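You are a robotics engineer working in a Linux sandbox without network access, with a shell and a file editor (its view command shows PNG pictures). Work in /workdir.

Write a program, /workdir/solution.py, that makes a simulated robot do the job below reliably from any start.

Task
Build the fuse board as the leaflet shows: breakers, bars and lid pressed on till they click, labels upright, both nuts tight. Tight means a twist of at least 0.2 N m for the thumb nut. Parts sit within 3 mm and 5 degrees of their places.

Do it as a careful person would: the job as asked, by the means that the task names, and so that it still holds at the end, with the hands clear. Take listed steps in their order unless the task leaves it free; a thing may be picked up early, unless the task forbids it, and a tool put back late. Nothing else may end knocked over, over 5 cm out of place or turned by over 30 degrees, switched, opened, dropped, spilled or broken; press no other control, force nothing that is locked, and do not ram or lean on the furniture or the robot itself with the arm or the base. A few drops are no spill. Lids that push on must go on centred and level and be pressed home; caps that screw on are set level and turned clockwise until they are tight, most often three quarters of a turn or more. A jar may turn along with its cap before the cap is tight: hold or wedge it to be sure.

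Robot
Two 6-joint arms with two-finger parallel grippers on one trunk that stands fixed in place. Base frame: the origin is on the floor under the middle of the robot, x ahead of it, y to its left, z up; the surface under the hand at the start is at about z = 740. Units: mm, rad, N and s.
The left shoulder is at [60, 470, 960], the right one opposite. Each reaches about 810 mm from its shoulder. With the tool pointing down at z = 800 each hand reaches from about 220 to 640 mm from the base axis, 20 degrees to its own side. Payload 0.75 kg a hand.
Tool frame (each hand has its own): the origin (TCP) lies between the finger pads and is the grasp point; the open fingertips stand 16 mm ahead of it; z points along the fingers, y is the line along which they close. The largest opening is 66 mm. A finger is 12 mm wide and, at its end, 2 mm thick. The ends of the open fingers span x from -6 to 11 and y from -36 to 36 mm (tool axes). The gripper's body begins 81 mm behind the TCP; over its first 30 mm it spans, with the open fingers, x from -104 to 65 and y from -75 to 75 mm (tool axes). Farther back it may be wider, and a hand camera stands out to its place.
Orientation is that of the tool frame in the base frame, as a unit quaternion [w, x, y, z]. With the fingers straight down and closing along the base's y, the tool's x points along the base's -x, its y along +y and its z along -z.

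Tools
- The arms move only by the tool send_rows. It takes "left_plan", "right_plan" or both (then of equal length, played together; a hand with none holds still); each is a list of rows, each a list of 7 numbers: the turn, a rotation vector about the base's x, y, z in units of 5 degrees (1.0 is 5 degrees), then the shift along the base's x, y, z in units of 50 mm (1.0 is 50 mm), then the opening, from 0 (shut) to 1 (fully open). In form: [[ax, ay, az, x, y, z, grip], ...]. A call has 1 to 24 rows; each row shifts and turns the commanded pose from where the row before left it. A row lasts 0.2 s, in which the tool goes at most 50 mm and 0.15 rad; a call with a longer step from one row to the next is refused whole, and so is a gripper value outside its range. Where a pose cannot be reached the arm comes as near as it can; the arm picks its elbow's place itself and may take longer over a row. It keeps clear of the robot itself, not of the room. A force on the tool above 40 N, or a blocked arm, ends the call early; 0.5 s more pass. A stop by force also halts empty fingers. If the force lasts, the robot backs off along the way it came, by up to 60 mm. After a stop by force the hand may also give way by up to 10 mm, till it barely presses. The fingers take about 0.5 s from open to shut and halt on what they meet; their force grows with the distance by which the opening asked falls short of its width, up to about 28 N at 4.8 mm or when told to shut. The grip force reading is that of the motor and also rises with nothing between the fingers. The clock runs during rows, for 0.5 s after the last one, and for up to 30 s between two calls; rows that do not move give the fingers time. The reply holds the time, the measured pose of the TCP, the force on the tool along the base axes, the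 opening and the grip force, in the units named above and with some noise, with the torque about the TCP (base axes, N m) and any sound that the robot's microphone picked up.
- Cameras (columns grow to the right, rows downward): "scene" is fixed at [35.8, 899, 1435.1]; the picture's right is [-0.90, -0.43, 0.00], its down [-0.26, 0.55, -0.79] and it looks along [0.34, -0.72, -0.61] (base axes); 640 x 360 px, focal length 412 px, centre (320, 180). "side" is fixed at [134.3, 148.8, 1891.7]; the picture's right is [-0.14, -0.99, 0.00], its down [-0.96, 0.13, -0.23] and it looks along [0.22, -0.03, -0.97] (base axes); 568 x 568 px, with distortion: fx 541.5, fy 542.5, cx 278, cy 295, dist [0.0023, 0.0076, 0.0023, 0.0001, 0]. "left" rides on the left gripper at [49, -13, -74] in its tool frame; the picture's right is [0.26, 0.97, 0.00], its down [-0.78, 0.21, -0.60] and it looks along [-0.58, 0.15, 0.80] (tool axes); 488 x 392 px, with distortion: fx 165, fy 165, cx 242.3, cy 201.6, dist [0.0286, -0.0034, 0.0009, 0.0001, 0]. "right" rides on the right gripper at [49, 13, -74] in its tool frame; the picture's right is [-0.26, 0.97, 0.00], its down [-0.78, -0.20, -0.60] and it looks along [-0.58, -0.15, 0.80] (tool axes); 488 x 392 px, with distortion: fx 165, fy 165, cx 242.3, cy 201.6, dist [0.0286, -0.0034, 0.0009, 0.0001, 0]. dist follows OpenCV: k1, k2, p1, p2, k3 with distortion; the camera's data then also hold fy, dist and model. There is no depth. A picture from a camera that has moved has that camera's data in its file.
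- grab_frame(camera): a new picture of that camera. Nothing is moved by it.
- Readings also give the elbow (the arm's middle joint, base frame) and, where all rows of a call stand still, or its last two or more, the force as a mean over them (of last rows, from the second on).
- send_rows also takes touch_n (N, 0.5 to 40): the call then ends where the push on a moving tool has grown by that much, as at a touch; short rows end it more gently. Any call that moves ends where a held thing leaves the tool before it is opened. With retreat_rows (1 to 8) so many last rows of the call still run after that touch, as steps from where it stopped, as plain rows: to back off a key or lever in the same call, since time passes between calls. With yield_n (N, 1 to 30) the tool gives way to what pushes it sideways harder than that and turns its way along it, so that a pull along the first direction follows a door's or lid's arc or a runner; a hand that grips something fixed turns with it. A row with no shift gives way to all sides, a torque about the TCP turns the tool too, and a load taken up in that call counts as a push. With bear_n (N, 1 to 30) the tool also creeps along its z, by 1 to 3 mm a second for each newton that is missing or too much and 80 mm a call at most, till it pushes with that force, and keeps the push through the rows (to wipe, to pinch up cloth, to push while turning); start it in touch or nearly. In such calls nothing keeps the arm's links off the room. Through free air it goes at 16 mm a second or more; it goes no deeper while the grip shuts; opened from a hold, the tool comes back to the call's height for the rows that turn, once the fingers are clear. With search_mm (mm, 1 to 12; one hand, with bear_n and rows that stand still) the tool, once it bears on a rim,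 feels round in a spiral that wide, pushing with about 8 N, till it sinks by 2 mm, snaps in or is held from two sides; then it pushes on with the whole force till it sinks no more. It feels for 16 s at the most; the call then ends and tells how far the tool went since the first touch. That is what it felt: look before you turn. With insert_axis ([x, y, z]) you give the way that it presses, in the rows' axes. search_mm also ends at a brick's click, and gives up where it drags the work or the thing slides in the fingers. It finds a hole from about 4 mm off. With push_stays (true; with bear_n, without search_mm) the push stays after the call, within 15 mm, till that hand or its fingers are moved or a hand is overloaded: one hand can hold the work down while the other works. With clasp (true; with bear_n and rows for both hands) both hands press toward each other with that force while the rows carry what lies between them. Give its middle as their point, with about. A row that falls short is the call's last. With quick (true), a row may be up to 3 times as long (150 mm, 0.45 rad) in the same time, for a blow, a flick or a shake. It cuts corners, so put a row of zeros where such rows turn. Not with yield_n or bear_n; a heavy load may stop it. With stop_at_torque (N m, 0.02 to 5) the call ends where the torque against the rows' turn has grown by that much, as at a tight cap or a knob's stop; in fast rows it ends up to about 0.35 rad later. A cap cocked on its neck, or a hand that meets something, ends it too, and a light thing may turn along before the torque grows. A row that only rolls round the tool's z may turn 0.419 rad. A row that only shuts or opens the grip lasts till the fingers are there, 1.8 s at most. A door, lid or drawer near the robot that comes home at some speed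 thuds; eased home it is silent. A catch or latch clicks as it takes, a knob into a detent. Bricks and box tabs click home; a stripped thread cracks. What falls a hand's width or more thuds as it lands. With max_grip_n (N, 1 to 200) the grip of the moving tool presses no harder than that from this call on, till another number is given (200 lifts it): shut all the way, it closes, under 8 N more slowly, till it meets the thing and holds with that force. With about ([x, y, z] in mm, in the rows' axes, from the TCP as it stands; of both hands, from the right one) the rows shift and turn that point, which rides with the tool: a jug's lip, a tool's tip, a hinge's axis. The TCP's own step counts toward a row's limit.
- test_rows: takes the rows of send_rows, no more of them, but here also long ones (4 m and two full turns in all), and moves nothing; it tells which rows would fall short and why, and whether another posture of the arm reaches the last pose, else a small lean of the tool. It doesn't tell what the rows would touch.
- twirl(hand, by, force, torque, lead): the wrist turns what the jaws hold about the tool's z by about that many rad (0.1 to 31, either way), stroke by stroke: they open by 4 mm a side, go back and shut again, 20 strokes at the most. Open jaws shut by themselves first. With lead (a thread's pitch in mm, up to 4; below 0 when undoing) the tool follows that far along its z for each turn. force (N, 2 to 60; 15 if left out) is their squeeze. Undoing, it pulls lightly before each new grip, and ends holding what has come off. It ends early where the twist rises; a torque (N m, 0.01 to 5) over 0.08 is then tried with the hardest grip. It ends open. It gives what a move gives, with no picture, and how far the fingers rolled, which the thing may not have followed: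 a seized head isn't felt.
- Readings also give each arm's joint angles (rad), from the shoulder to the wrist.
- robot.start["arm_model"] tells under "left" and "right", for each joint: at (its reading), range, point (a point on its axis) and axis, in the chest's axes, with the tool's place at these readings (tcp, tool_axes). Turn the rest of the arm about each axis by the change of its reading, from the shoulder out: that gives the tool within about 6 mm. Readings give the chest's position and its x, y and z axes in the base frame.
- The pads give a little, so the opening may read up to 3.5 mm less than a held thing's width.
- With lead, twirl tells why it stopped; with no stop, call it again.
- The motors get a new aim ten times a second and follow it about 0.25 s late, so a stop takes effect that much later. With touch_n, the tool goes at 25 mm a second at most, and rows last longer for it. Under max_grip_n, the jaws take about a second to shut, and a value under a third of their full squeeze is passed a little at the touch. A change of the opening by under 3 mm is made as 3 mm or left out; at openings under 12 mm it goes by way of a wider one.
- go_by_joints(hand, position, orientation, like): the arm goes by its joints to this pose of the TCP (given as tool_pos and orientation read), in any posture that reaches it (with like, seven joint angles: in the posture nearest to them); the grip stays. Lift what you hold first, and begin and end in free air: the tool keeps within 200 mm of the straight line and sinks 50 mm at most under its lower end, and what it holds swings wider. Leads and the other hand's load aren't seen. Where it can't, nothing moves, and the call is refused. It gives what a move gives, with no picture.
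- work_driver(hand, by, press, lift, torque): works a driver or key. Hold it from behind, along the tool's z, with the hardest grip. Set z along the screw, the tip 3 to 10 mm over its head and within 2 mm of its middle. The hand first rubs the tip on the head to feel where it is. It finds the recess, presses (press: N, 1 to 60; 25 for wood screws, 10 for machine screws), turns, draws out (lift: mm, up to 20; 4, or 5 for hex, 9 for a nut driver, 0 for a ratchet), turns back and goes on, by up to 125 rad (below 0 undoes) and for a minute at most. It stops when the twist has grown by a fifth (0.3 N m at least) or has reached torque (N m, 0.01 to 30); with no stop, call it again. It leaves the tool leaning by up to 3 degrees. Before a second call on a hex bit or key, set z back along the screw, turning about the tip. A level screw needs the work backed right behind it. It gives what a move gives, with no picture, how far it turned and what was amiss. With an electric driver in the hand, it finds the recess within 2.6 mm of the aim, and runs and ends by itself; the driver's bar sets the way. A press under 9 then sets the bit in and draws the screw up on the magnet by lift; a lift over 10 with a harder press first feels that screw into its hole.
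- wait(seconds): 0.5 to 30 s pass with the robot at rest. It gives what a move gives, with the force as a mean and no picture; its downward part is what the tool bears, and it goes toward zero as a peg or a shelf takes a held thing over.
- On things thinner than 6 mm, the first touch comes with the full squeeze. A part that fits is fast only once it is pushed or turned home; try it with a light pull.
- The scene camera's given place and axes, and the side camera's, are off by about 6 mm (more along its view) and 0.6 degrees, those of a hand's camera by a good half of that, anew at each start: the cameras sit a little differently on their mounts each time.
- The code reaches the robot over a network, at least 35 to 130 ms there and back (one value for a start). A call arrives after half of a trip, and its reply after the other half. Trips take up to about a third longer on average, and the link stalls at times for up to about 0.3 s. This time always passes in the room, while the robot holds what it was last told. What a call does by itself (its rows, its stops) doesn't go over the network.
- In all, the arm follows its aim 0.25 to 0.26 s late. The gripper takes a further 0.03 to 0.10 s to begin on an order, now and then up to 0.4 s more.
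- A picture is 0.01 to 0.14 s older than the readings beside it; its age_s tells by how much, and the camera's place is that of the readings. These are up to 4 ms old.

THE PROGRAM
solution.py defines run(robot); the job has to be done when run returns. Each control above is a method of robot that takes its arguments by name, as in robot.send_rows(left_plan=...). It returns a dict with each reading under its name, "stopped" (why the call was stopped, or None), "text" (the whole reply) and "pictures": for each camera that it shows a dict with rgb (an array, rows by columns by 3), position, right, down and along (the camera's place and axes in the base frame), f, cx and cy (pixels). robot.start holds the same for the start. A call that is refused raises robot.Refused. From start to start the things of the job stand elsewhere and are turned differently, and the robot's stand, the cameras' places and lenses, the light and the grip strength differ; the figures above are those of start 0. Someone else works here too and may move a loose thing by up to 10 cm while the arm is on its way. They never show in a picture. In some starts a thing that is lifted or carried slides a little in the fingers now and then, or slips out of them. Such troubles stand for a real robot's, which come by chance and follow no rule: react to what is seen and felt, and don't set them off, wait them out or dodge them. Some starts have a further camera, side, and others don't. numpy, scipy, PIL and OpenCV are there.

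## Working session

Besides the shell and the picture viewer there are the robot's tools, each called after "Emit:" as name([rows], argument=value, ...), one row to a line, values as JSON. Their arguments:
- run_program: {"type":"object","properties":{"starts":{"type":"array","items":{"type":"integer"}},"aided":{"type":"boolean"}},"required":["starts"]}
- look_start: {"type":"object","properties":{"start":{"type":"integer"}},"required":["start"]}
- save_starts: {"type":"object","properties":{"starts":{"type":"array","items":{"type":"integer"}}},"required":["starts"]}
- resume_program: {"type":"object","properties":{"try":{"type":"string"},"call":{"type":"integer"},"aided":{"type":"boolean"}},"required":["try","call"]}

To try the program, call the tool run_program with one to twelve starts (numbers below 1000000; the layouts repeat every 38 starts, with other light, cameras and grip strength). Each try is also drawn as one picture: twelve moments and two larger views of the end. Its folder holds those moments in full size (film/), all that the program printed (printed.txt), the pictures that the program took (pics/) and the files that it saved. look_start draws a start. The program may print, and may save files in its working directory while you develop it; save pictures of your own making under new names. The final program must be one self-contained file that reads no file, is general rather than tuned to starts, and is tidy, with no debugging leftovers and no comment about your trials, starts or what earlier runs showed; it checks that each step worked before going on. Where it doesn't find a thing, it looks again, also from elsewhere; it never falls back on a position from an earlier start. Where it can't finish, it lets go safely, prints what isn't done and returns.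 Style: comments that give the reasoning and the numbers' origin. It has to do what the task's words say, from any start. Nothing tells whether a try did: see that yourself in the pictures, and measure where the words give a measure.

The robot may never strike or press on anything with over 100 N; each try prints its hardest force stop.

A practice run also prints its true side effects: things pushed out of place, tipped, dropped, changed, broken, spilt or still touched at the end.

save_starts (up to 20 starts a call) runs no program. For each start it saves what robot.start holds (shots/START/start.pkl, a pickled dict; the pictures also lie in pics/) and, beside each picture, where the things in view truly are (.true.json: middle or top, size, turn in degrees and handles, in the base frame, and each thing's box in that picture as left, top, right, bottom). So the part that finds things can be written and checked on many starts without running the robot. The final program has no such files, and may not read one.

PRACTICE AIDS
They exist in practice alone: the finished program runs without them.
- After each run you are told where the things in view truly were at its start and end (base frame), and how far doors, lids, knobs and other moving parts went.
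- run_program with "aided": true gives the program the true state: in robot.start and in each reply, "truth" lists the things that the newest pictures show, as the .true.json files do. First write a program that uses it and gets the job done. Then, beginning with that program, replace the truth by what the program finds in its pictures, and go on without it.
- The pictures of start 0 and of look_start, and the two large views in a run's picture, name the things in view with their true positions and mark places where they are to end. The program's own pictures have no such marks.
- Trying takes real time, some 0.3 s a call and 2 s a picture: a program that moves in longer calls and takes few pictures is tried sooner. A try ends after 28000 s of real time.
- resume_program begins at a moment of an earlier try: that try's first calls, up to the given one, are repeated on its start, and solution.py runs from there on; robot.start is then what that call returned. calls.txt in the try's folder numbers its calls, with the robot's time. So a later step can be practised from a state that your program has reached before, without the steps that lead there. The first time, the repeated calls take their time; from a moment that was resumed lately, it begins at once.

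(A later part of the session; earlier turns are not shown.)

Emit:
run_program(starts=[0,38,76,114])

```text
start 0: the simulator could not run this start; take another

start 38: the simulator could not run this start; take another

start 76: the program ran to its end; ended at 5 s after 3 calls; force stops 0; side effects: none; picture: runs/010_start76/film.png
truly, at the start (base frame, mm): cable grommet middle [286.0, 189.0, 756.0], turned 162.0 degrees; cable grommet middle [276.0, 282.0, 746.0], turned 77.0 degrees; cable grommet middle [392.0, -84.0, 759.0], turned -167.0 degrees; spacer sleeve middle [301.0, -84.0, 768.0], turned 64.0 degrees; spacer sleeve middle [285.0, -4.0, 760.0], turned 105.0 degrees; front cover middle [607.0, 478.0, 773.0], turned -8.0 degrees; neutral bar middle [333.0, 30.0, 765.0], turned -90.0 degrees; earth bar middle [367.0, -247.0, 755.0], turned 18.0 degrees; main switch middle [611.0, -299.0, 766.0], turned -118.0 degrees; trip switch middle [281.0, 76.0, 763.0], turned 180.0 degrees; orange breaker middle [578.0, -165.0, 786.0], turned -90.0 degrees; blue breaker middle [468.0, -265.0, 786.0], turned -90.0 degrees; blue breaker middle [578.0, -105.0, 786.0], turned -90.0 degrees; green breaker middle [468.0, -220.0, 786.0], turned -90.0 degrees; green breaker middle [468.0, -175.0, 786.0], turned -90.0 degrees; blanking module middle [460.0, -88.0, 757.0], turned 96.0 degrees
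truly, at the end (base frame, mm): cable grommet middle [286.0, 189.0, 756.0], turned 162.0 degrees; cable grommet middle [276.0, 282.0, 746.0], turned 77.0 degrees; cable grommet middle [392.0, -84.0, 759.0], turned -167.0 degrees; spacer sleeve middle [301.0, -84.0, 768.0], turned 64.0 degrees; spacer sleeve middle [285.0, -4.0, 760.0], turned 105.0 degrees; front cover middle [607.0, 478.0, 773.0], turned -8.0 degrees; neutral bar middle [333.0, 30.0, 765.0], turned -90.0 degrees; earth bar middle [367.0, -247.0, 755.0], turned 18.0 degrees; main switch middle [611.0, -299.0, 766.0], turned -118.0 degrees; trip switch middle [281.0, 76.0, 763.0], turned 180.0 degrees; orange breaker middle [578.0, -165.0, 786.0], turned -90.0 degrees; blue breaker middle [468.0, -265.0, 786.0], turned -90.0 degrees; blue breaker middle [578.0, -105.0, 786.0], turned -90.0 degrees; green breaker middle [468.0, -220.0, 786.0], turned -90.0 degrees; green breaker middle [468.0, -175.0, 786.0], turned -90.0 degrees; blanking module middle [460.0, -88.0, 757.0], turned 96.0 degrees

start 114: the program ran to its end; ended at 335 s after 184 calls; force stops 0; side effects: none; picture: runs/010_start114/film.png
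truly, at the start (base frame, mm): cable grommet middle [286.0, 189.0, 756.0], turned 162.0 degrees; cable grommet middle [276.0, 282.0, 746.0], turned 77.0 degrees; cable grommet middle [392.0, -84.0, 759.0], turned -167.0 degrees; spacer sleeve middle [301.0, -84.0, 768.0], turned 64.0 degrees; spacer sleeve middle [285.0, -4.0, 760.0], turned 105.0 degrees; front cover middle [607.0, 478.0, 773.0], turned -8.0 degrees; neutral bar middle [333.0, 30.0, 765.0], turned -90.0 degrees; earth bar middle [367.0, -247.0, 755.0], turned 18.0 degrees; main switch middle [611.0, -299.0, 766.0], turned -118.0 degrees; trip switch middle [281.0, 76.0, 763.0], turned 180.0 degrees; orange breaker middle [578.0, -165.0, 786.0], turned -90.0 degrees; blue breaker middle [468.0, -265.0, 786.0], turned -90.0 degrees; blue breaker middle [578.0, -105.0, 786.0], turned -90.0 degrees; green breaker middle [468.0, -220.0, 786.0], turned -90.0 degrees; green breaker middle [468.0, -175.0, 786.0], turned -90.0 degrees; blanking module middle [460.0, -88.0, 757.0], turned 96.0 degrees
truly, at the end (base frame, mm): cable grommet middle [286.0, 189.0, 756.0], turned 163.0 degrees; cable grommet middle [276.0, 282.0, 746.0], turned 77.0 degrees; cable grommet middle [392.0, -84.0, 759.0], turned -167.0 degrees; spacer sleeve middle [530.0, 223.0, 788.0], turned 102.0 degrees; front cover middle [530.0, 100.0, 801.0], turned -90.0 degrees; neutral bar middle [333.0, 30.0, 765.0], turned -90.0 degrees; earth bar middle [367.0, -247.0, 755.0], turned 18.0 degrees; main switch middle [611.0, -299.0, 766.0], turned -118.0 degrees; trip switch middle [280.0, 76.0, 762.0], turned 180.0 degrees; orange breaker middle [578.0, -165.0, 786.0], turned -90.0 degrees; blue breaker middle [468.0, -265.0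, 786.0], turned -90.0 degrees; blue breaker middle [578.0, -105.0, 786.0], turned -90.0 degrees; green breaker middle [468.0, -220.0, 786.0], turned -90.0 degrees; green breaker middle [468.0, -175.0, 786.0], turned -90.0 degrees; blanking module middle [460.0, -88.0, 757.0], turned 96.0 degrees; comb busbar middle [389.0, 62.0, 760.0], turned -73.0 degrees
```

```bash
cd /workdir; for s in 0 38 76 114; do echo == $s; grep -v "at grasp\|nearer\|^over\|^grasp\|opening\|   M \|housing\|^eased" runs/010_start$s/out.txt | sed 's/part off seat//' | cut -c1-330; done
```

```text
== 0
   in hand [ 0.3  0.1 -2.  -0.2 -0.  -0.3] [257.3 201.7] 44.3
near     n15  [-1.1 -1.9  8. ] [-0.3  0.2 -0.2] F [-6.7, -8.2, 1.3] op 44.3
down     n18  [-1.8  0.1  0.4] [ 0.2  0.1 -0.2] F [4.7, 6.0, 9.3] op 44.3
left     n23  [-2.   0.2  0.4] [-0.1  0.3 -0.4] F [-0.7, -1.0, -5.9] op 56.3
   in hand [ 2.5  0.1 -2.4  0.1  0.5 -0.2] [251.8 207.8] 44.3
near     n36  [-2.9  2.8 39.8] [ 0.5  0.4 -0. ] F [-11.1, 8.3, 0.1] op 44.3
down     n39  [-0.2 -0.9  3.7] [-0.3  0.  -0.2] F [10.6, -8.1, 9.6] op 44.3
push10   n40  [ 0.  -2.1  1.7] [-0.4 -0.2 -0.3] F [11.6, -9.8, 12.8] op 44.3
push16   n41  [ 0.2 -2.2  2.1] [-0.3 -0.1 -0.2] F [0.2, 0.6, 16.1] op 44.3
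   >> 42 57.5 ['heard: snap']
push22   n42  [ 0.2 -1.6 -1.2] [-0.2 -0.2  0. ] F [-9.7, 4.8, 15.0] op 44.3
pushed   n43  [-0.5 -0.3 -0.4] [-0.4 -0.1  0.2] F [-9.7, 4.8, 15.0] op 44.3
left     n48  [-1.   0.3 -0.5] [-0.3  0.1  0.1] F [-3.1, 2.1, -6.2] op 56.3
   in hand [ 4.6 -1.  -8.4  3.7 15.7 -2. ] [148.   34.8] 0.0
near     n61  [-0.7  0.   9.1] [ 0.1  0.  -0.3] F [1.4, 0.9, 3.6] op 0.0
down     n64  [-2.4  0.   0.7] [-3.1  0.  -1.4] F [1.5, 0.4, 3.7] op 0.0
left     n69  [-5.8  4.7 -6. ] [-11.8   3.2   1.4] F [-0.6, -0.2, -5.8] op 55.8
   in hand [-3.4 -2.4 -1.3 -3.4 -1.  -7.6] [163.6  23. ] 0.0
== 38
   in hand [ 1.9 -0.4 -3.5  0.3  0.8  0.6] [51. 44.] 11.8
near     n17  [ 1.1  2.8 24.1] [0.  0.1 0.1] F [9.5, 10.0, -2.2] op 11.8
   >> 18 46.8 ['the right tool went since the first touch: [3.6, 2.2, -0.8]']
felt     n18  [ 7.7  7.9 20.8] [ 3.2 -1.6  0.8] F [8.5, 14.7, 12.6] op 11.8
felt     n19  [ 8.6  7.6 21.4] [ 3.2 -1.1  1.1] F [8.5, 14.7, 12.6] op 11.8
left     n24  [12.2  1.5 15.9] [ 3.  -7.6  8.2] F [4.6, 8.6, -6.7] op 24.4
   in hand [-1.7 -0.5 -3.1  3.7 -5.5  1.5] [132.   73.6] 54.8
== 76
Traceback (most recent call last):
  File "solution.py", line 51, in run
    try: {0:e_breaker,38:e_search,76:e_lying,114:e_nut}[start_no()](R,S,L,Rt)
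         ~~~~~~~~~~~~~~~~~~~~~~~~~~~~~~~~~~~~~~~~~~~~~~~~~~~~~~~~~~^^^^^^^^^^
  File "solution.py", line 26, in e_lying
    c,G,mid,lean,yaw=best;print(c,lean,yaw,p.T@G,mid@G)
    ^^^^^^^^^^^^^^^^
TypeError: cannot unpack non-iterable NoneType object

== 114
   in hand [-4.2 -1.  -0.   2.6 -5.  -0.6] [64.5 42.1] 24.8
near     n15  [ 0.4 -0.8  7.6] [0.2 0.1 0.1] F [1.4, 2.5, 3.4] op 24.8
down     n18  [-0.1 -0.7  0.1] [ 0.4 -0.2  0.9] F [3.0, 6.0, 6.7] op 24.8
left     n23  [-1.  -0.8  1.1] [ 0.5 -2.9  0.9] F [1.5, 2.0, -5.8] op 36.8
   in hand [-1.3  0.  -0.5 -0.2  0.3 -2.2] [53.6 46.3] 14.5
near     n36  [-0.1  0.5 62. ] [0.1 0.1 0.5] F [3.1, -1.9, 3.8] op 14.5
down     n39  [ 0.8 -0.5  1.6] [-0.1 -0.1  1.6] F [3.9, -1.0, 3.8] op 14.5
left     n44  [0.4 0.2 0.1] [0.  0.5 2.8] F [-2.7, 1.3, -5.8] op 28.3
   in hand [-2.   0.2 -0.6 -0.2 -0.1 -0. ] [157.5  99.1] 9.4
near     n56  [-0.  -0.8 21.5] [-0.1  0.1  0.1] F [12.4, -11.8, -2.2] op 9.4
down     n59  [-0.4 -0.1  0.5] [-0.2  0.   0.4] F [5.0, -3.9, 6.4] op 9.4
push6    n60  [-0.2  0.3 -0.1] [-0.1  0.1  0.3] F [-0.1, -0.6, 9.4] op 9.4
pushed   n61  [-0.3 -0.3  0.6] [-0.2  0.   0.3] F [-0.1, -0.6, 9.4] op 9.4
left     n66  [-0.5  0.2  0.9] [-0.   0.3  0.1] F [-0.9, 0.8, -6.3] op 20.6
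   in hand [ 0.3 -0.5 -1.9  0.9 -1.4  0.2] [59.5 33.3] 24.8
near     n79  [-1.1  0.3 10.3] [0.7 0.7 0.6] F [3.4, -2.3, 3.6] op 24.8
down     n82  [-0.6  1.2  0.5] [1.7 0.4 0.9] F [-6.8, 3.6, 1.0] op 24.8
push5    n83  [-0.2  1.5 -5.1] [0.3 0.3 0.3] F [15.3, -5.9, 8.6] op 25.0
pushed   n84  [ 0.  -1.2 -3.4] [-2.6 -2.6 -0.2] F [15.3, -5.9, 8.6] op 25.0
0 z 70.0 q5 -1.34 e [ -1.9 -51.5  24.7   1.8 -19.9  -8.6] [0.11, 0.24, 0.11] [14.9, -7.6, -0.2] 25.0
stroke   n89  [-0.9 -1.5 -4.8] [  -2.2   -5.8 -177.7] F [-5.9, 3.6, -1.4] op 34.9
1 z 69.2 q5 -1.35 e [  5.3 -49.6  17.8   2.8 -12.1   0.3] [0.31, 0.55, 0.0] [16.5, -6.3, -0.1] 25.0
2 z 68.0 q5 -1.34 e [  5.3 -52.4  24.7   6.4 -18.4  -5.6] [0.25, 0.38, 0.0] [15.5, -6.0, 0.2] 25.0
3 z 67.3 q5 -1.34 e [  5.2 -50.1  18.4   4.8  -9.7  -3.6] [0.28, 0.5, 0.03] [17.9, -8.3, 0.3] 25.0
stroke   n111  [-0.7 -1.5 -6.2] [  -2.7   -6.4 -178.1] F [-9.0, 4.5, -2.7] op 34.9
4 z 68.0 q5 -1.34 e [  4.8 -51.3  20.1   4.8 -13.7  -1.6] [0.1, 0.32, 0.06] [17.0, -7.0, 0.3] 24.8
5 z 68.0 q5 -1.35 e [  4.8 -52.4  19.7   7.7 -14.4   0.3] [0.26, 0.53, -0.01] [17.1, -7.7, -0.5] 24.4
6 z 68.8 q5 -1.34 e [  4.7 -47.8  16.9   7.7 -10.7  -1.9] [0.31, 0.55, 0.02] [17.9, -7.0, 0.6] 24.4
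stroke   n133  [-0.7 -1.7 -7.9] [  -2.2   -7.8 -179.1] F [-7.0, 3.0, -2.5] op 35.5
7 z 68.1 q5 -1.35 e [  6.  -52.7  20.3   7.  -14.8  -1.4] [0.24, 0.29, 0.06] [15.3, -6.2, 0.0] 24.4
8 z 69.2 q5 -1.34 e [  3.9 -51.6  20.1  10.2 -14.7  -8.3] [0.25, 0.32, 0.07] [17.1, -6.1, -0.3] 24.4
9 z 69.2 q5 -1.34 e [  3.7 -52.5  20.1   7.  -16.   -7.4] [0.31, 0.5, 0.07] [17.5, -7.4, 0.3] 24.4
stroke   n155  [-1.  -1.4 -9.1] [  1.7   7.4 179.8] F [-2.2, 0.8, -2.3] op 35.5
10 z 69.9 q5 -1.34 e [  3.1 -51.6  19.1   7.9 -12.8  -5.7] [0.3, 0.54, 0.05] [17.5, -6.5, 0.7] 24.4
11 z 70.3 q5 -1.34 e [  3.1 -55.5  31.6   6.6 -25.1  -6.4] [0.17, 0.29, 0.06] [9.6, -3.2, 1.0] 24.4
12 z 69.7 q5 -1.33 e [ -1.4 -59.5  34.6  -1.9 -22.3 -22.9] [0.14, 0.25, 0.22] [13.0, -7.5, 0.4] 25.0
stroke   n177  [ -0.6  -1.3 -10. ] [  -3.    -6.5 -178.8] F [-8.2, 4.7, -2.2] op 34.9
   >> 181 332.2 ['stopped in row 4 (left hand): the torque grew by the amount asked; the commanded pose is now the measured one']
the left arm was stopped: stopped in row 4 (left hand): the torque grew by the amount asked; the commanded pose is now the measured one
13 z 70.6 q5 1.34 e [  0.  -27.4  -4.8   0.6  -0.1   1. ] [-0.04, -0.16, -0.13] [-2.4, 1.3, 0.1] 24.6
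end      n184  [-0.2 -1.5 -9.6] [   1.6   -6.6 -177.8] F [9.2, -5.2, -3.6] op 39.5
```

```bash
cd /workdir; ls; wc -l src/*.py dev/*.py; cat src/10_base.py src/20_shape.py
```

```text
__pycache__
dev
lib0.py
pics
runs
shots
solution.py
src
start0
v
    81 src/10_base.py
   110 src/20_shape.py
   109 src/25_parts.py
   281 src/30_sight.py
   130 src/35_belief.py
   110 src/40_arm.py
   100 src/45_scene.py
   123 src/50_motion.py
    23 dev/ba0.py
    62 dev/k0.py
   110 dev/m0.py
     8 dev/mk.py
    16 dev/ov.py
     9 dev/pv.py
    18 dev/t1.py
    12 dev/t10.py
    22 dev/t11.py
     8 dev/t12.py
    43 dev/t13.py
    25 dev/t14.py
     7 dev/t15.py
    27 dev/t2.py
    10 dev/t20.py
    20 dev/t21.py
    18 dev/t22.py
    13 dev/t23.py
    12 dev/t24.py
    31 dev/t25.py
     8 dev/t26.py
    50 dev/t27.py
    11 dev/t28.py
    13 dev/t29.py
     6 dev/t3.py
    18 dev/t30.py
     6 dev/t4.py
    31 dev/t5.py
    33 dev/t6.py
    38 dev/t7.py
    15 dev/t8.py
    10 dev/t9.py
    40 dev/vw.py
   123 dev/x0.py
  1940 total
import itertools

import cv2
import numpy as np
from scipy.spatial import ConvexHull
from scipy.spatial.transform import Rotation

X, Y, Z = np.eye(3)
DEG = np.pi / 180
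norm = np.linalg.norm
dice = np.random.default_rng(0)


# ---------------------------------------------------------------- poses

def rot(vector):
    """Matrix of a rotation vector, or matrices of several."""
    vector = np.asarray(vector, float)
    return cv2.Rodrigues(vector)[0] if vector.ndim == 1 else Rotation.from_rotvec(vector).as_matrix()


def turn_of(R):
    """Rotation vector of a matrix, or of the matrix in a pose."""
    return Rotation.from_matrix(R[..., :3, :3]).as_rotvec()


def pose(R=np.eye(3), p=(0, 0, 0)):
    """A pose as a 4 x 4 matrix. This and the functions below also take stacks of poses."""
    T = np.zeros(np.broadcast_shapes(np.shape(R)[:-2], np.shape(p)[:-1]) + (4, 4))
    T[..., :3, :3], T[..., :3, 3], T[..., 3, 3] = R, p, 1
    return T


def inv(T):
    R = T[..., :3, :3].swapaxes(-1, -2)
    return pose(R, -(R @ T[..., :3, 3:])[..., 0])


def place(T, points):
    """Points carried by a pose."""
    shift = T[:3, 3] if T.ndim == 2 else T[:, None, :3, 3] if np.ndim(points) > 1 else T[:, :3, 3]
    return points @ T[..., :3, :3].swapaxes(-1, -2) + shift


def nudged(T, step):
    """A pose shifted by step[:3] and turned about its own origin by step[3:], in the outer frame's axes."""
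    return pose(rot(step[..., 3:]) @ T[..., :3, :3], T[..., :3, 3] + step[..., :3])


def shifted(T, shift):
    return pose(T[..., :3, :3], T[..., :3, 3] + shift)


def gap(A, B):
    """The step that nudges A into B."""
    return np.r_[B[:3, 3] - A[:3, 3], turn_of(B[:3, :3] @ A[:3, :3].T)]


def unit(v):
    return v / np.maximum(norm(v, axis=-1, keepdims=True), 1e-9)


def dot(a, b):
    return np.einsum('...i,...i', a, b)


def spreads(shift, degrees):
    """Six standard deviations of a pose, from one or three in mm and one or three in degrees."""
    return np.r_[np.broadcast_to(shift, 3), np.broadcast_to(degrees, 3) * DEG]


def climb(score, starts, spread, rounds, keep=12, brood=40, settle=lambda poses: poses):
    """Random search for the poses that score best: the leaders breed in ever smaller steps. Best first."""
    poses, marks = starts, score(starts)
    for k in range(rounds):
        leaders = np.argsort(-marks)[:keep]
        parents = np.repeat(poses[leaders], brood, 0)
        young = settle(nudged(parents, dice.normal(size=(len(parents), 6)) * spread * 0.65 ** k))
        poses, marks = np.vstack([poses[leaders], young]), np.r_[marks[leaders], score(young)]
    order = np.argsort(-marks)
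    return poses[order], marks[order]


# ---------------------------------------------------------------- shapes

# Colours (RGB) of faces that look up, in a picture whose colour cast has been taken out.
PAINT = {
    'none': (120, 120, 120), 'mat': (66, 108, 76), 'wood': (185, 140, 88), 'white': (215, 212, 200),
    'black': (42, 42, 42), 'red': (190, 45, 42), 'yellow': (220, 185, 45), 'orange': (220, 118, 30),
    'blue': (55, 92, 165), 'green': (55, 135, 65), 'grey': (150, 150, 156), 'copper': (205, 120, 55),
    'brass': (170, 130, 35), 'steel': (175, 178, 172), 'smoke': (80, 92, 72), 'hole': (14, 14, 14),
}
COLOUR = {name: k for k, name in enumerate(PAINT)}
RGB = np.array(list(PAINT.values()), np.float32)
MOST_FACES = 14


def box(xs, ys, zs, colour, solid=True):
    """A box by its spans; a lone number is a width about zero. What isn't solid is only print on a face."""
    spans = [(-s / 2, s / 2) if np.isscalar(s) else s for s in (xs, ys, zs)]
    return np.array(list(itertools.product(*spans)), float), colour, solid


def rod(a, b, across, span, colour, axis=2, solid=True):
    """A cylinder along an axis as a prism of 12 sides, whose flats and corners miss the circle alike."""
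    angle = np.arange(12) * np.pi / 6
    ring = np.c_[np.cos(angle), np.sin(angle)] * across / 2 * 1.017 + (a, b)
    return np.vstack([np.insert(ring, axis, end, 1) for end in span]), colour, solid


class Shape:
    """A union of convex pieces, with points along its edges, which are what is sought in pictures."""

    def __init__(self, pieces, step=2.5):
        self.corners = [corners for corners, _, _ in pieces]
        self.colour = np.array([COLOUR[colour] for _, colour, _ in pieces])
        self.solid = np.array([solid for _, _, solid in pieces])
        self.step = step
        self.faces = [self.faces_of(corners) for corners in self.corners]
        self.count = np.array([len(faces) for faces in self.faces])
        self.planes = np.array([np.resize(faces, (MOST_FACES, 4)) for faces in self.faces], np.float32)
        spans = [np.c_[corners.min(0), corners.max(0)] for corners in self.corners]
        self.boxes = np.array([list(itertools.product(*span)) for span in spans])
        everything = np.vstack([c for c, solid in zip(self.corners, self.solid) if solid])
        self.hull = everything[ConvexHull(everything).vertices]
        self.middle = (everything.min(0) + everything.max(0)) / 2
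        self.radius = norm(self.hull - self.middle, axis=1).max()
        self.sample_edges()
        self.sample_faces()

    @staticmethod
    def faces_of(corners):
        planes = ConvexHull(corners).equations
        return planes[np.unique(planes.round(4) + 0.0, axis=0, return_index=True)[1]]

    def heights(self, points):
        """How far each point lies outside each piece, by its nearest face; below zero it is inside."""
        flat = self.planes.reshape(-1, 4)
        return (points @ flat[:, :3].T + flat[:, 3]).reshape(len(points), -1, MOST_FACES).max(2)

    def colour_at(self, points):
        """Colour of the last piece that holds each point, or -1."""
        inside = self.heights(points) < 0
        last = inside.shape[1] - 1 - inside[:, ::-1].argmax(1)
        return np.where(inside.any(1), self.colour[last], -1)

    def sample_edges(self):
        rows, first = [], 0
        for corners, faces in zip(self.corners, self.faces):
            touching = np.abs(corners @ faces[:, :3].T + faces[:, 3]) < 1e-3
            for f, g in itertools.combinations(range(len(faces)), 2):
                ends = np.flatnonzero(touching[:, f] & touching[:, g])
                if len(ends) == 2:
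                    length = norm(corners[ends[0]] - corners[ends[1]])
                    n = int(length / self.step + 0.8) if length < 1 else max(1, round(length / self.step))
                    rows += [(*(ends + first), (k + .5) / n, length / n, *faces[f, :3], *faces[g, :3])
                             for k in range(n)]
            first += len(corners)
        rows = np.array(rows)
        corners = np.vstack(self.corners)
        a, b = corners[rows[:, 0].astype(int)], corners[rows[:, 1].astype(int)]
        points, n1, n2 = a + (b - a) * rows[:, 2:3], rows[:, 4:7], rows[:, 7:10]
        # The four quarters round an edge tell a true edge from a buried one or a seam in a plain face.
        own, one, two, out = (self.colour_at(points + 0.03 * (s * n1 + t * n2))
                              for s, t in ((-1, -1), (1, -1), (-1, 1), (1, 1)))
        buried = (one >= 0) & (two >= 0) & (out >= 0)
        seam = (out < 0) & (((one == own) & (two < 0)) | ((two == own) & (one < 0)))
        smooth = dot(n1, n2) > 0.8
        keep = ~buried & (~seam | smooth)
        keep &= np.isin(np.arange(len(rows)), np.unique(points.round(2), axis=0, return_index=True)[1])
        self.recipe = rows[keep, :3]
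        self.points, self.along, self.lengths = points[keep], unit(b - a)[keep], rows[keep, 3]
        self.n1, self.n2, self.smooth = n1[keep], n2[keep], smooth[keep]
        self.hollow = (out >= 0)[keep]

    def sample_faces(self, wanted=170):
        """Spots on the outside, each with its normal, its colour and the area that it stands for."""
        hulls = [ConvexHull(corners) for corners in self.corners]
        triangles = np.vstack([hull.points[hull.simplices] for hull in hulls])
        normals = np.vstack([hull.equations[:, :3] for hull in hulls])
        areas = norm(np.cross(triangles[:, 1] - triangles[:, 0], triangles[:, 2] - triangles[:, 0]), axis=1) / 2
        # Small pieces, which tell a part's way round, get more than their share of spots.
        share = np.sqrt(areas) / np.sqrt(areas).sum()
        chosen = np.searchsorted(np.cumsum(share), (np.arange(wanted) + 0.5) / wanted)
        spots = np.einsum('kj,kji->ki', dice.dirichlet((2, 2, 2), wanted), triangles[chosen])
        outside = self.colour_at(spots + 0.05 * normals[chosen]) < 0
        chosen, self.spots = chosen[outside], spots[outside]
        self.facing, self.areas = normals[chosen], (areas / share / wanted)[chosen]
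        self.tints = self.colour_at(self.spots - 0.01 * self.facing)
```

```bash
cd /workdir; cat src/25_parts.py src/30_sight.py
```

```text
# ---------------------------------------------------------------- the things of the job
# All places are given in the housing's frame: its origin is in the middle of the housing's underside, on the
# mat; x points away from the robot, y to its left. A part's own frame is that of its seat, with the origin in
# the middle of its underside. The sizes (mm) were measured by fitting these shapes to hand camera pictures.

FLOOR, WALL_TOP, SILL, BOSS_TOP, STUD_TOP = 3, 27, 7, 19, 72.3
STUDS, NOTCHES, SOCKETS = (122, -122), (70, 0, -70), (48, -48)
NOTCH_X, SOCKET_X, TROUGH_X, TROUGH_FLOOR = -85.3, 63.7, -50.4, 28
MAT = (-232, 106.6), (-404, 463), (-8, 0)
TABLE = (-271, 420), (-566, 640), (-38, -8)
NOSE_TOP, COVER_TOP, FIN_X, NUT_HEIGHT = 67.3, 34.4, 54.8, 16


def both(span):
    return span, (-span[1], -span[0])


def fence(xs, ys, zs, thick, colour):
    """Four walls whose outsides span xs and ys."""
    return [box((xs[0], xs[0] + thick), ys, zs, colour), box((xs[1] - thick, xs[1]), ys, zs, colour),
            box(xs, (ys[0], ys[0] + thick), zs, colour), box(xs, (ys[1] - thick, ys[1]), zs, colour)]


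def housing_pieces():
    front, ends = (-87, -83.7), [140] + [y + side for y in NOTCHES for side in (11.6, -11.6)] + [-140]
    trough = (TROUGH_X - 8.6, TROUGH_X + 8.6), (-85.7, 85.7)
    pieces = [box(174, 280, (0, FLOOR), 'white'), box((83.7, 87), 280, (0, WALL_TOP), 'white'),
              box(front, 280, (0, SILL), 'white'), box(35.6, 180.8, (FLOOR, 10.6), 'steel'),
              box(*trough, (FLOOR, TROUGH_FLOOR), 'white'), *fence(*trough, (TROUGH_FLOOR, 36.5), 2.5, 'white')]
    pieces += [box(front, ends[k:k + 2], (0, WALL_TOP), 'white') for k in (0, 2, 4, 6)]
    pieces += [box(174, ys, (0, WALL_TOP), 'white') for ys in both((136.7, 140))]
    pieces += [box(39.2, ys, (FLOOR, 20.4), 'black') for ys in both((90.4, 97.6))]
    for y in STUDS:
        pieces += [rod(0, y, 18, (FLOOR, BOSS_TOP), 'white'), rod(0, y, 6, (BOSS_TOP, STUD_TOP), 'white')]
    for y, colour in zip(SOCKETS, ('blue', 'green')):
        pieces += fence((SOCKET_X - 10, SOCKET_X + 10), (y - 31, y + 31), (FLOOR, 12), 2, colour)
    return pieces


def module_pieces(slots, colour):
    """A module for the rail, whose slots are 18 mm apart. Its label is on the far side, its lever on the near."""
    width = 18 * slots - 1.5
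    pieces = [box(80.7, width, (7.4, 47.3), 'white'), box(44.2, width, (47.3, NOSE_TOP), colour)]
    pieces += [box(xs, width, (0, 7.4), 'white') for xs in both((18.3, 40.35))]
    if colour != 'grey':
        pieces += [box((-13.4, -6.4), width - 4, (NOSE_TOP, 75.7), 'black'),
                   box((7.9, 18.3), width - 0.3, (NOSE_TOP, NOSE_TOP + 0.1), 'white', solid=False)]
    return pieces


def bar_pieces(colour):
    return [box(13.4, 55.5, (0, 26.4), colour), box(7.8, 52, (26.4, 33.4), 'brass')]


def tube_pieces(across, bore, height, colour):
    return [rod(0, 0, across, (0, height), colour), rod(0, 0, bore, (-0.1, height + 0.1), 'hole', solid=False)]


def cover_pieces():
    plate = (COVER_TOP - 2.5, COVER_TOP)
    pieces = [box(174, ys, plate, 'white') for ys in both((90.3, 139.8))]
    pieces += [box(xs, 279.6, plate, 'white') for xs in both((23.3, 87))]
    pieces += fence((-87, 87), (-139.8, 139.8), (0, COVER_TOP), 3, 'white')
    pieces += fence((-25.8, 25.8), (-92.8, 92.8), (COVER_TOP, 39.5), 2.5, 'white')
    pieces += [box(xs, 61.7, (COVER_TOP, 47.6), 'white') for xs in both((FIN_X - 4.2, FIN_X + 4.2))]
    return pieces + [rod(0, y, 7.4, (COVER_TOP - 1, COVER_TOP + 0.1), 'hole', solid=False) for y in STUDS]


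def comb_pieces():
    copper = (22.6, 23.8)
    return ([box(9.8, 163, (0, 22.6), 'white'), box(8, 161, copper, 'copper')]
            + [box((4, 21.1), (y - 3.6, y + 3.6), copper, 'copper') for y in range(-63, 64, 18)])


def leaflet_pieces():
    """An A3 card that leans back by 30 degrees; its origin is in the middle of its foot."""
    corners, colour, solid = box((0, 2), 422, (0, 299), 'white')
    return [(corners @ rot(Y * 30 * DEG).T, colour, solid)]


def finger_pieces(side):
    """A finger in the tool's frame, with y counted from its pad."""
    def slab(*levels):
        return np.array([(x, side * y, z) for xs, ys, z in levels for x in xs for y in ys], float), 'black', True
    waist = (-20.7, 17.8), (5, 23.1), -35
    return ([slab(((-2.35, 7.55), (0, 1.4), 15.75), waist)],
            [slab(waist, ((-28.5, 18), (6.5, 24), -57)), box(41, (7 * side, 24.5 * side), (-85, -56), 'black'),
             rod(17, -48, 22, (3.5 * side, 25.5 * side), 'black', axis=1)])


MODULES = {'main': (2, 'red'), 'trip': (2, 'yellow'), 'orange': (1, 'orange'), 'blue': (1, 'blue'),
           'green': (1, 'green'), 'blank': (1, 'grey')}
SHAPES = {
    'housing': Shape(housing_pieces(), 3.5), 'leaflet': Shape(leaflet_pieces(), 10),
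    'mat': Shape([box(*MAT, 'mat')], 8), 'table': Shape([box(*TABLE, 'wood')], 10),
    **{kind: Shape(module_pieces(*sort), 2) for kind, sort in MODULES.items()},
    'neutral': Shape(bar_pieces('blue'), 2), 'earth': Shape(bar_pieces('green'), 2),
    'grommet': Shape([box(xs, 28.5, (0, 22.4), 'black') for xs in both((2.4, 6.3))]
                     + [box(4.8, 22, (3, 22.4), 'black')], 1.5),
    'sleeve': Shape(tube_pieces(15.8, 9.3, 39.8, 'black'), 1.5),
    'nut': Shape(tube_pieces(25.3, 6, NUT_HEIGHT, 'brass'), 1.5),
    'comb': Shape(comb_pieces(), 2.5), 'cover': Shape(cover_pieces(), 4),
    'lid': Shape([box(57.3, 191.2, (0, 24), 'smoke')], 4),
    'palm': Shape([box(46, 150, (-111, -81), 'black')], 20),
    **{('blade', side): Shape(finger_pieces(side)[0], 2) for side in (1, -1)},
    **{('knuckle', side): Shape(finger_pieces(side)[1], 20) for side in (1, -1)},
}




# ---------------------------------------------------------------- pictures

class Frame:
    """A pose that is fixed to a parent's, or to the housing's if it has none."""

    def __init__(self, local=None, parent=None):
        self.local, self.parent = local, parent

    @property
    def T(self):
        return self.local if self.parent is None else self.parent.T @ self.local

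    @property
    def mean(self):
        """All that a correction changes."""
        return self.local

    @mean.setter
    def mean(self, value):
        self.local = value

    def correct(self, step):
        self.local = nudged(self.local, step)

    def twists(self):
        """How each number of a correction moves this frame: the shift at the origin and the turn, by columns."""
        axes = np.eye(3) if self.parent is None else self.parent.T[:3, :3]
        return np.block([[axes, np.cross(self.T[:3, 3], axes.T).T], [np.zeros((3, 3)), axes]])


class Thing(Frame):
    """A frame with a shape. It is plain if that shape is exact, so that edges which pass behind it are of use."""

    def __init__(self, kind, local=None, parent=None, plain=True):
        super().__init__(local, parent)
        self.kind, self.shape, self.plain = kind, SHAPES[kind], plain

    @property
    def middle(self):
        return place(self.T, self.shape.middle)


def camera_pose(picture):
    """Where a picture's camera is said to be in the base frame, with x to the right, y down and z along."""
    axes = np.array([picture['right'], picture['down'], picture['along']], float).T
    return pose(Rotation.from_matrix(axes).as_matrix(), picture['position'])


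class View:
    """One picture, with the frame of its camera and the things that only this picture shows: the fingers."""

    def __init__(self, picture, camera, gain, riders=()):
        self.raw = np.asarray(picture['rgb'], np.uint8)
        self.height, self.width = self.raw.shape[:2]
        self.camera, self.riders = camera, list(riders)
        self.f = np.array([picture['f'], picture.get('fy', picture['f'])], float)
        self.centre = np.array([picture['cx'], picture['cy']], float)
        self.dist = np.array(picture.get('dist', np.zeros(5)), float)
        self.balance(gain)

    @property
    def T(self):
        return self.camera.T

    def balance(self, gain):
        self.gain = np.asarray(gain, np.float32)
        self.image = cv2.GaussianBlur(self.raw * self.gain, (0, 0), 0.6)

    def freeze(self):
        """Pins the camera and its riders where they are now, so that the picture stays of use later."""
        self.camera = Frame(self.T)
        self.riders = [Thing(rider.kind, rider.T, plain=False) for rider in self.riders]

    def pixels(self, points):
        """Pixels of points in the camera's frame; those far out of view stay out of it."""
        xy = points[..., :2] / np.maximum(points[..., 2:], 1e-3)
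        x, y = xy[..., 0], xy[..., 1]
        k1, k2, p1, p2, k3 = self.dist.tolist()
        xx, yy = np.minimum(x * x, 4.5), np.minimum(y * y, 4.5)
        r2 = np.minimum(xx + yy, 4.5)
        radial = 1 + r2 * (k1 + r2 * (k2 + r2 * k3))
        skew = 2 * np.clip(x * y, -2.25, 2.25)
        (fx, fy), (cx, cy) = self.f.tolist(), self.centre.tolist()
        return np.stack([(x * radial + p1 * skew + p2 * (r2 + 2 * xx)) * fx + cx,
                         (y * radial + p2 * skew + p1 * (r2 + 2 * yy)) * fy + cy], -1)

    def project(self, points):
        return self.pixels(place(inv(self.T), points))

    def slopes(self, pixels):
        """The rays through pixels, as x / z and y / z."""
        K = np.array([[self.f[0], 0, self.centre[0]], [0, self.f[1], self.centre[1]], [0, 0, 1]])
        return cv2.undistortPoints(np.asarray(pixels, float).reshape(-1, 1, 2), K, self.dist)[:, 0]

    def shows(self, pixels, margin=3):
        u, v = pixels[..., 0], pixels[..., 1]
        return (u >= margin) & (v >= margin) & (u <= self.width - 1 - margin) & (v <= self.height - 1 - margin)

    def read(self, pixels, image=None):
        """Interpolated values at an array (rows, columns, 2) of pixels."""
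        return cv2.remap(self.image if image is None else image, pixels.astype(np.float32), None,
                         cv2.INTER_LINEAR, borderMode=cv2.BORDER_REPLICATE)

    def cast_of(self, things):
        """(thing, pose in the camera's frame) for the riders and for those things whose place is known."""
        back = inv(self.T)
        return [(thing, back @ thing.T) for thing in [*things, *self.riders] if thing.local is not None]

    def render(self, things, stride):
        """Pixels of a grid, and the depth, colour and shaded tone that the things should have there."""
        grid = np.stack(np.meshgrid(np.arange(0, self.width, stride), np.arange(0, self.height, stride)), -1)
        depth, _, colour, normal = trace(self.cast_of(things), self.slopes(grid))
        shape = grid.shape[:2]
        return grid, depth.reshape(shape), colour.reshape(shape), self.tones(colour, normal).reshape(*shape, 3)

    def tones(self, colour, normal):
        """Light comes from above: an upright face has about 0.65 of the brightness of a level one."""
        return RGB[colour] * (0.65 + 0.35 * np.clip(normal @ self.T[2, :3], -0.3, 1))[..., None]


def trace(cast, slopes):
    """Depth, index in the cast (-1 for none), colour and normal of what each ray meets first."""
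    slopes = slopes.astype(np.float32)
    rays = np.c_[slopes, np.ones(len(slopes), np.float32)]
    depth = np.full(len(rays), np.inf, np.float32)
    who, colour = np.full(len(rays), -1), np.zeros(len(rays), int)
    normal = np.zeros((len(rays), 3), np.float32)
    for index, (thing, T) in enumerate(cast):
        shape = thing.shape
        corners = place(T, shape.boxes)
        flat = corners[..., :2] / np.maximum(corners[..., 2:], 0.1)
        low, high = flat.min(1), flat.max(1)
        ahead = corners[..., 2] > 0.1
        # A piece that reaches behind the camera may show anywhere, one wholly behind it nowhere.
        low[~ahead.all(1)], high[~ahead.all(1)] = -9, 9
        low[~ahead.any(1)], high[~ahead.any(1)] = 9, -9
        near = np.flatnonzero(((slopes > low.min(0)) & (slopes < high.max(0))).all(1))
        x, y = slopes[near, :1], slopes[near, 1:]
        ray, piece = np.nonzero((x > low[:, 0]) & (x < high[:, 0]) & (y > low[:, 1]) & (y < high[:, 1]))
        ray = near[ray]
        normals = shape.planes[..., :3] @ T[:3, :3].T.astype(np.float32)
        offsets = normals @ T[:3, 3].astype(np.float32) - shape.planes[..., 3]
        for group, faces in ((shape.count[piece] <= 6, 6), (shape.count[piece] > 6, MOST_FACES)):
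            r, p = ray[group], piece[group]
            if not len(r):
                continue
            rate = np.einsum('kfi,ki->kf', normals[p, :faces], rays[r])
            reach = offsets[p, :faces] / np.where(np.abs(rate) < 1e-9, 1e-9, rate)
            entry = np.where(rate < 0, reach, -np.inf)
            face, enter = entry.argmax(1), entry.max(1)
            hits = np.flatnonzero((enter < np.where(rate >= 0, reach, np.inf).min(1)) & (enter > 0)
                                  & (enter < depth[r]))
            hits = hits[np.argsort(-enter[hits])]       # the nearest hit is written last
            r, p = r[hits], p[hits]
            depth[r], who[r], colour[r], normal[r] = enter[hits], index, shape.colour[p], normals[p, face[hits]]
    return depth, who, colour, normal


class Edges:
    """The points on the edges of the sought things that a view should show, and the step in colour at each."""

    def __init__(self, view, things, sought):
        self.view = view
        cast = view.cast_of(things)
        self.cast = [thing for thing, _ in cast]
        found = [(np.zeros(0, int), np.zeros(0, int), np.zeros((0, 3)), np.zeros((0, 3)), np.zeros(0))]
        for index, (thing, T) in enumerate(cast):
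            if thing not in sought:
                continue
            shape = thing.shape
            points, eye = place(T, shape.points), inv(T)[:3, 3] - shape.points
            front1, front2 = dot(shape.n1, eye) > 0, dot(shape.n2, eye) > 0
            along = shape.along @ T[:3, :3].T
            run = (along[:, :2] - points[:, :2] * along[:, 2:] / np.maximum(points[:, 2:], 1))
            span = norm(run, axis=1) * shape.lengths * view.f[0] / np.maximum(points[:, 2], 1)
            # Points closer than 2.5 px tell the same, so they are thinned, evenly by the golden ratio.
            spaced = np.arange(len(span)) * 0.618034 % 1 < span / 2.5
            keep = np.flatnonzero(np.where(shape.smooth, front1 != front2, front1 | front2 | shape.hollow)
                                  & spaced & (points[:, 2] > 8) & view.shows(view.pixels(points)))
            found.append((np.full(len(keep), index), keep, points[keep], along[keep], span[keep]))
        who, sample, points, along, span = (np.concatenate(column) for column in zip(*found))
        slopes = points[:, :2] / points[:, 2:]
        across = unit(along[:, :2] - slopes * along[:, 2:])[:, ::-1] * (-1, 1)
        aside = across * 1.0 / view.f[0]
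        depth, met, colour, normal = (a.reshape(3, len(who), *a.shape[1:]) for a in
                                      trace(cast, np.vstack([slopes, slopes - aside, slopes + aside])))
        tones = view.tones(colour[1:], normal[1:])
        step = tones[1] - tones[0]
        plain = np.array([t.plain for t in self.cast] + [True])[met[1:]]
        hidden = np.minimum(depth[1], depth[2]) < points[:, 2] * 0.85
        crease = (dot(normal[1], normal[2]) < 0.8) | (np.abs(np.minimum(depth[1], 9e3) - depth[2]) > 6)
        # What lies behind all known things may have any colour, but is at least brighter than a black one.
        sure = (norm(step, axis=1) > 28) & ((met[1:] >= 0).all(0) | (colour[1:] == COLOUR['black']).any(0))
        keep = ((depth[0] > points[:, 2] - 0.6) & ((met[1] == who) | (met[2] == who)) & (sure | crease)
                & (plain | (met[1:] == who)).all(0) & ~hidden)
        self.who, self.sample = who[keep], sample[keep]
        self.expected = np.where(sure[:, None], unit(step), 0)[keep]
        self.sure = sure[keep]
        same = colour[1] == colour[2]
        self.trust = (np.where(same, np.where(sure, 0.5, 0.2), 1.0) * np.where(sure | same, 1, 0.4))[keep]
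        self.local, self.heading = np.zeros((2, len(self.who), 3))
        for index in np.unique(self.who):
            mine, shape = self.who == index, self.cast[index].shape
            self.local[mine], self.heading[mine] = shape.points[self.sample[mine]], shape.along[self.sample[mine]]

    def now(self):
        """The points and their edges' directions in the camera's frame, at the present poses."""
        back = inv(self.view.T)
        T = np.array([back @ thing.T for thing in self.cast])[self.who]
        return (np.einsum('kij,kj->ki', T[:, :3, :3], self.local) + T[:, :3, 3],
                np.einsum('kij,kj->ki', T[:, :3, :3], self.heading))

    def aim(self):
        """Where the points should show, and the directions along and across their edges there."""
        points, along = self.now()
        start = self.view.pixels(points)
        tangent = unit(self.view.pixels(points + along * 0.2) - start)
        self.across = tangent[:, ::-1] * (-1, 1)
        return points, start, tangent

    def match(self, spread):
        """Looks across each edge, about spread px far, for the strongest near step of the right colour."""
        view = self.view
        _, start, tangent = self.aim()
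        self.target, self.weight = start, np.zeros(len(start))
        if not len(start):
            return
        spread = np.broadcast_to(spread, len(start))[:, None]
        reach = np.ceil(1.3 * spread.max())
        offsets = np.arange(-reach - 1, reach + 1.1, 0.5)
        line = start[:, None] + offsets[:, None] * self.across[:, None]
        profile = sum(view.read(line + tangent[:, None] * k) for k in (-1.2, 0, 1.2)) / 3
        change = profile[:, 2:] - profile[:, :-2]
        size = np.sqrt(dot(change, change))
        towards = dot(change, self.expected[:, None])
        strength = np.where(self.sure[:, None], towards * np.clip(towards / (size + 1e-6), 0, 1) ** 2, size)
        # Steps count relative to the brightness, so that a dark edge can stand beside a bright one.
        level = np.sqrt(profile[:, 1:-1] @ np.full(3, 1 / 3) + 20) / 11
        middle, offsets = strength[:, 1:-1], offsets[2:-2]
        peak = ((middle >= strength[:, :-2]) & (middle > strength[:, 2:]) & view.shows(line[:, 2:-2], 1)
                & (np.abs(offsets) <= 1.4 * spread))
        merit = np.sqrt(np.clip(middle / level[:, 1:-1], 0, 30)) * np.exp(-0.5 * (offsets / spread) ** 2)
        best = np.where(peak, merit, 0).argmax(1)
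        k = np.arange(len(best))
        left, top, right = strength[k, best], strength[k, best + 1], strength[k, best + 2]
        shift = offsets[best] + 0.25 * np.clip((left - right) / np.minimum(left - 2 * top + right, -1e-6), -1, 1)
        self.target = start + shift[:, None] * self.across
        # Grain makes steps of up to about 3 grey levels a pixel; from 10 on an edge is beyond doubt.
        self.weight = self.trust * peak[k, best] * np.clip((top / level[k, best + 1] - 3) / 7, 0, 1)

    def errors(self):
        """Each point's distance in px from its match, and how a twist of its thing changes that."""
        points, T = self.now()[0], self.view.T
        pull = self.across * self.view.f
        pull = np.c_[pull, -dot(pull, points[:, :2]) / points[:, 2]] / points[:, 2:] @ T[:3, :3].T
        return (dot(self.view.pixels(points) - self.target, self.across),
                np.c_[pull, np.cross(place(T, points), pull)])

    def agreement(self, thing):
        """How much edge of a thing should show, and how much of it is found within about a pixel."""
        if not len(self.who) or thing not in self.cast:
            return np.zeros(2)
        mine = self.who == self.cast.index(thing)
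        return np.array([self.trust[mine].sum(),
                         self.weight[mine] @ np.exp(-0.5 * (self.errors()[0][mine] / 0.8) ** 2)])

    def contrast(self, moves, blur):
        """For each move of all points in the camera's frame: how well their steps show in the blurred picture."""
        view, points = self.view, self.aim()[0]
        some = np.flatnonzero(self.sure)
        some = some[::len(some) // 260 + 1]
        soft = cv2.GaussianBlur(view.image, (0, 0), blur)
        pixels, aside = view.pixels(place(moves, points[some]).astype(np.float32)), self.across[some] * blur
        change = view.read(pixels + aside, soft) - view.read(pixels - aside, soft)
        towards = dot(change, self.expected[some])
        clear = np.tanh(towards / 50) * (towards ** 2 / (dot(change, change) + 1))
        return (clear * view.shows(pixels)) @ self.trust[some] / max(self.trust[some].sum(), 1e-6)
```

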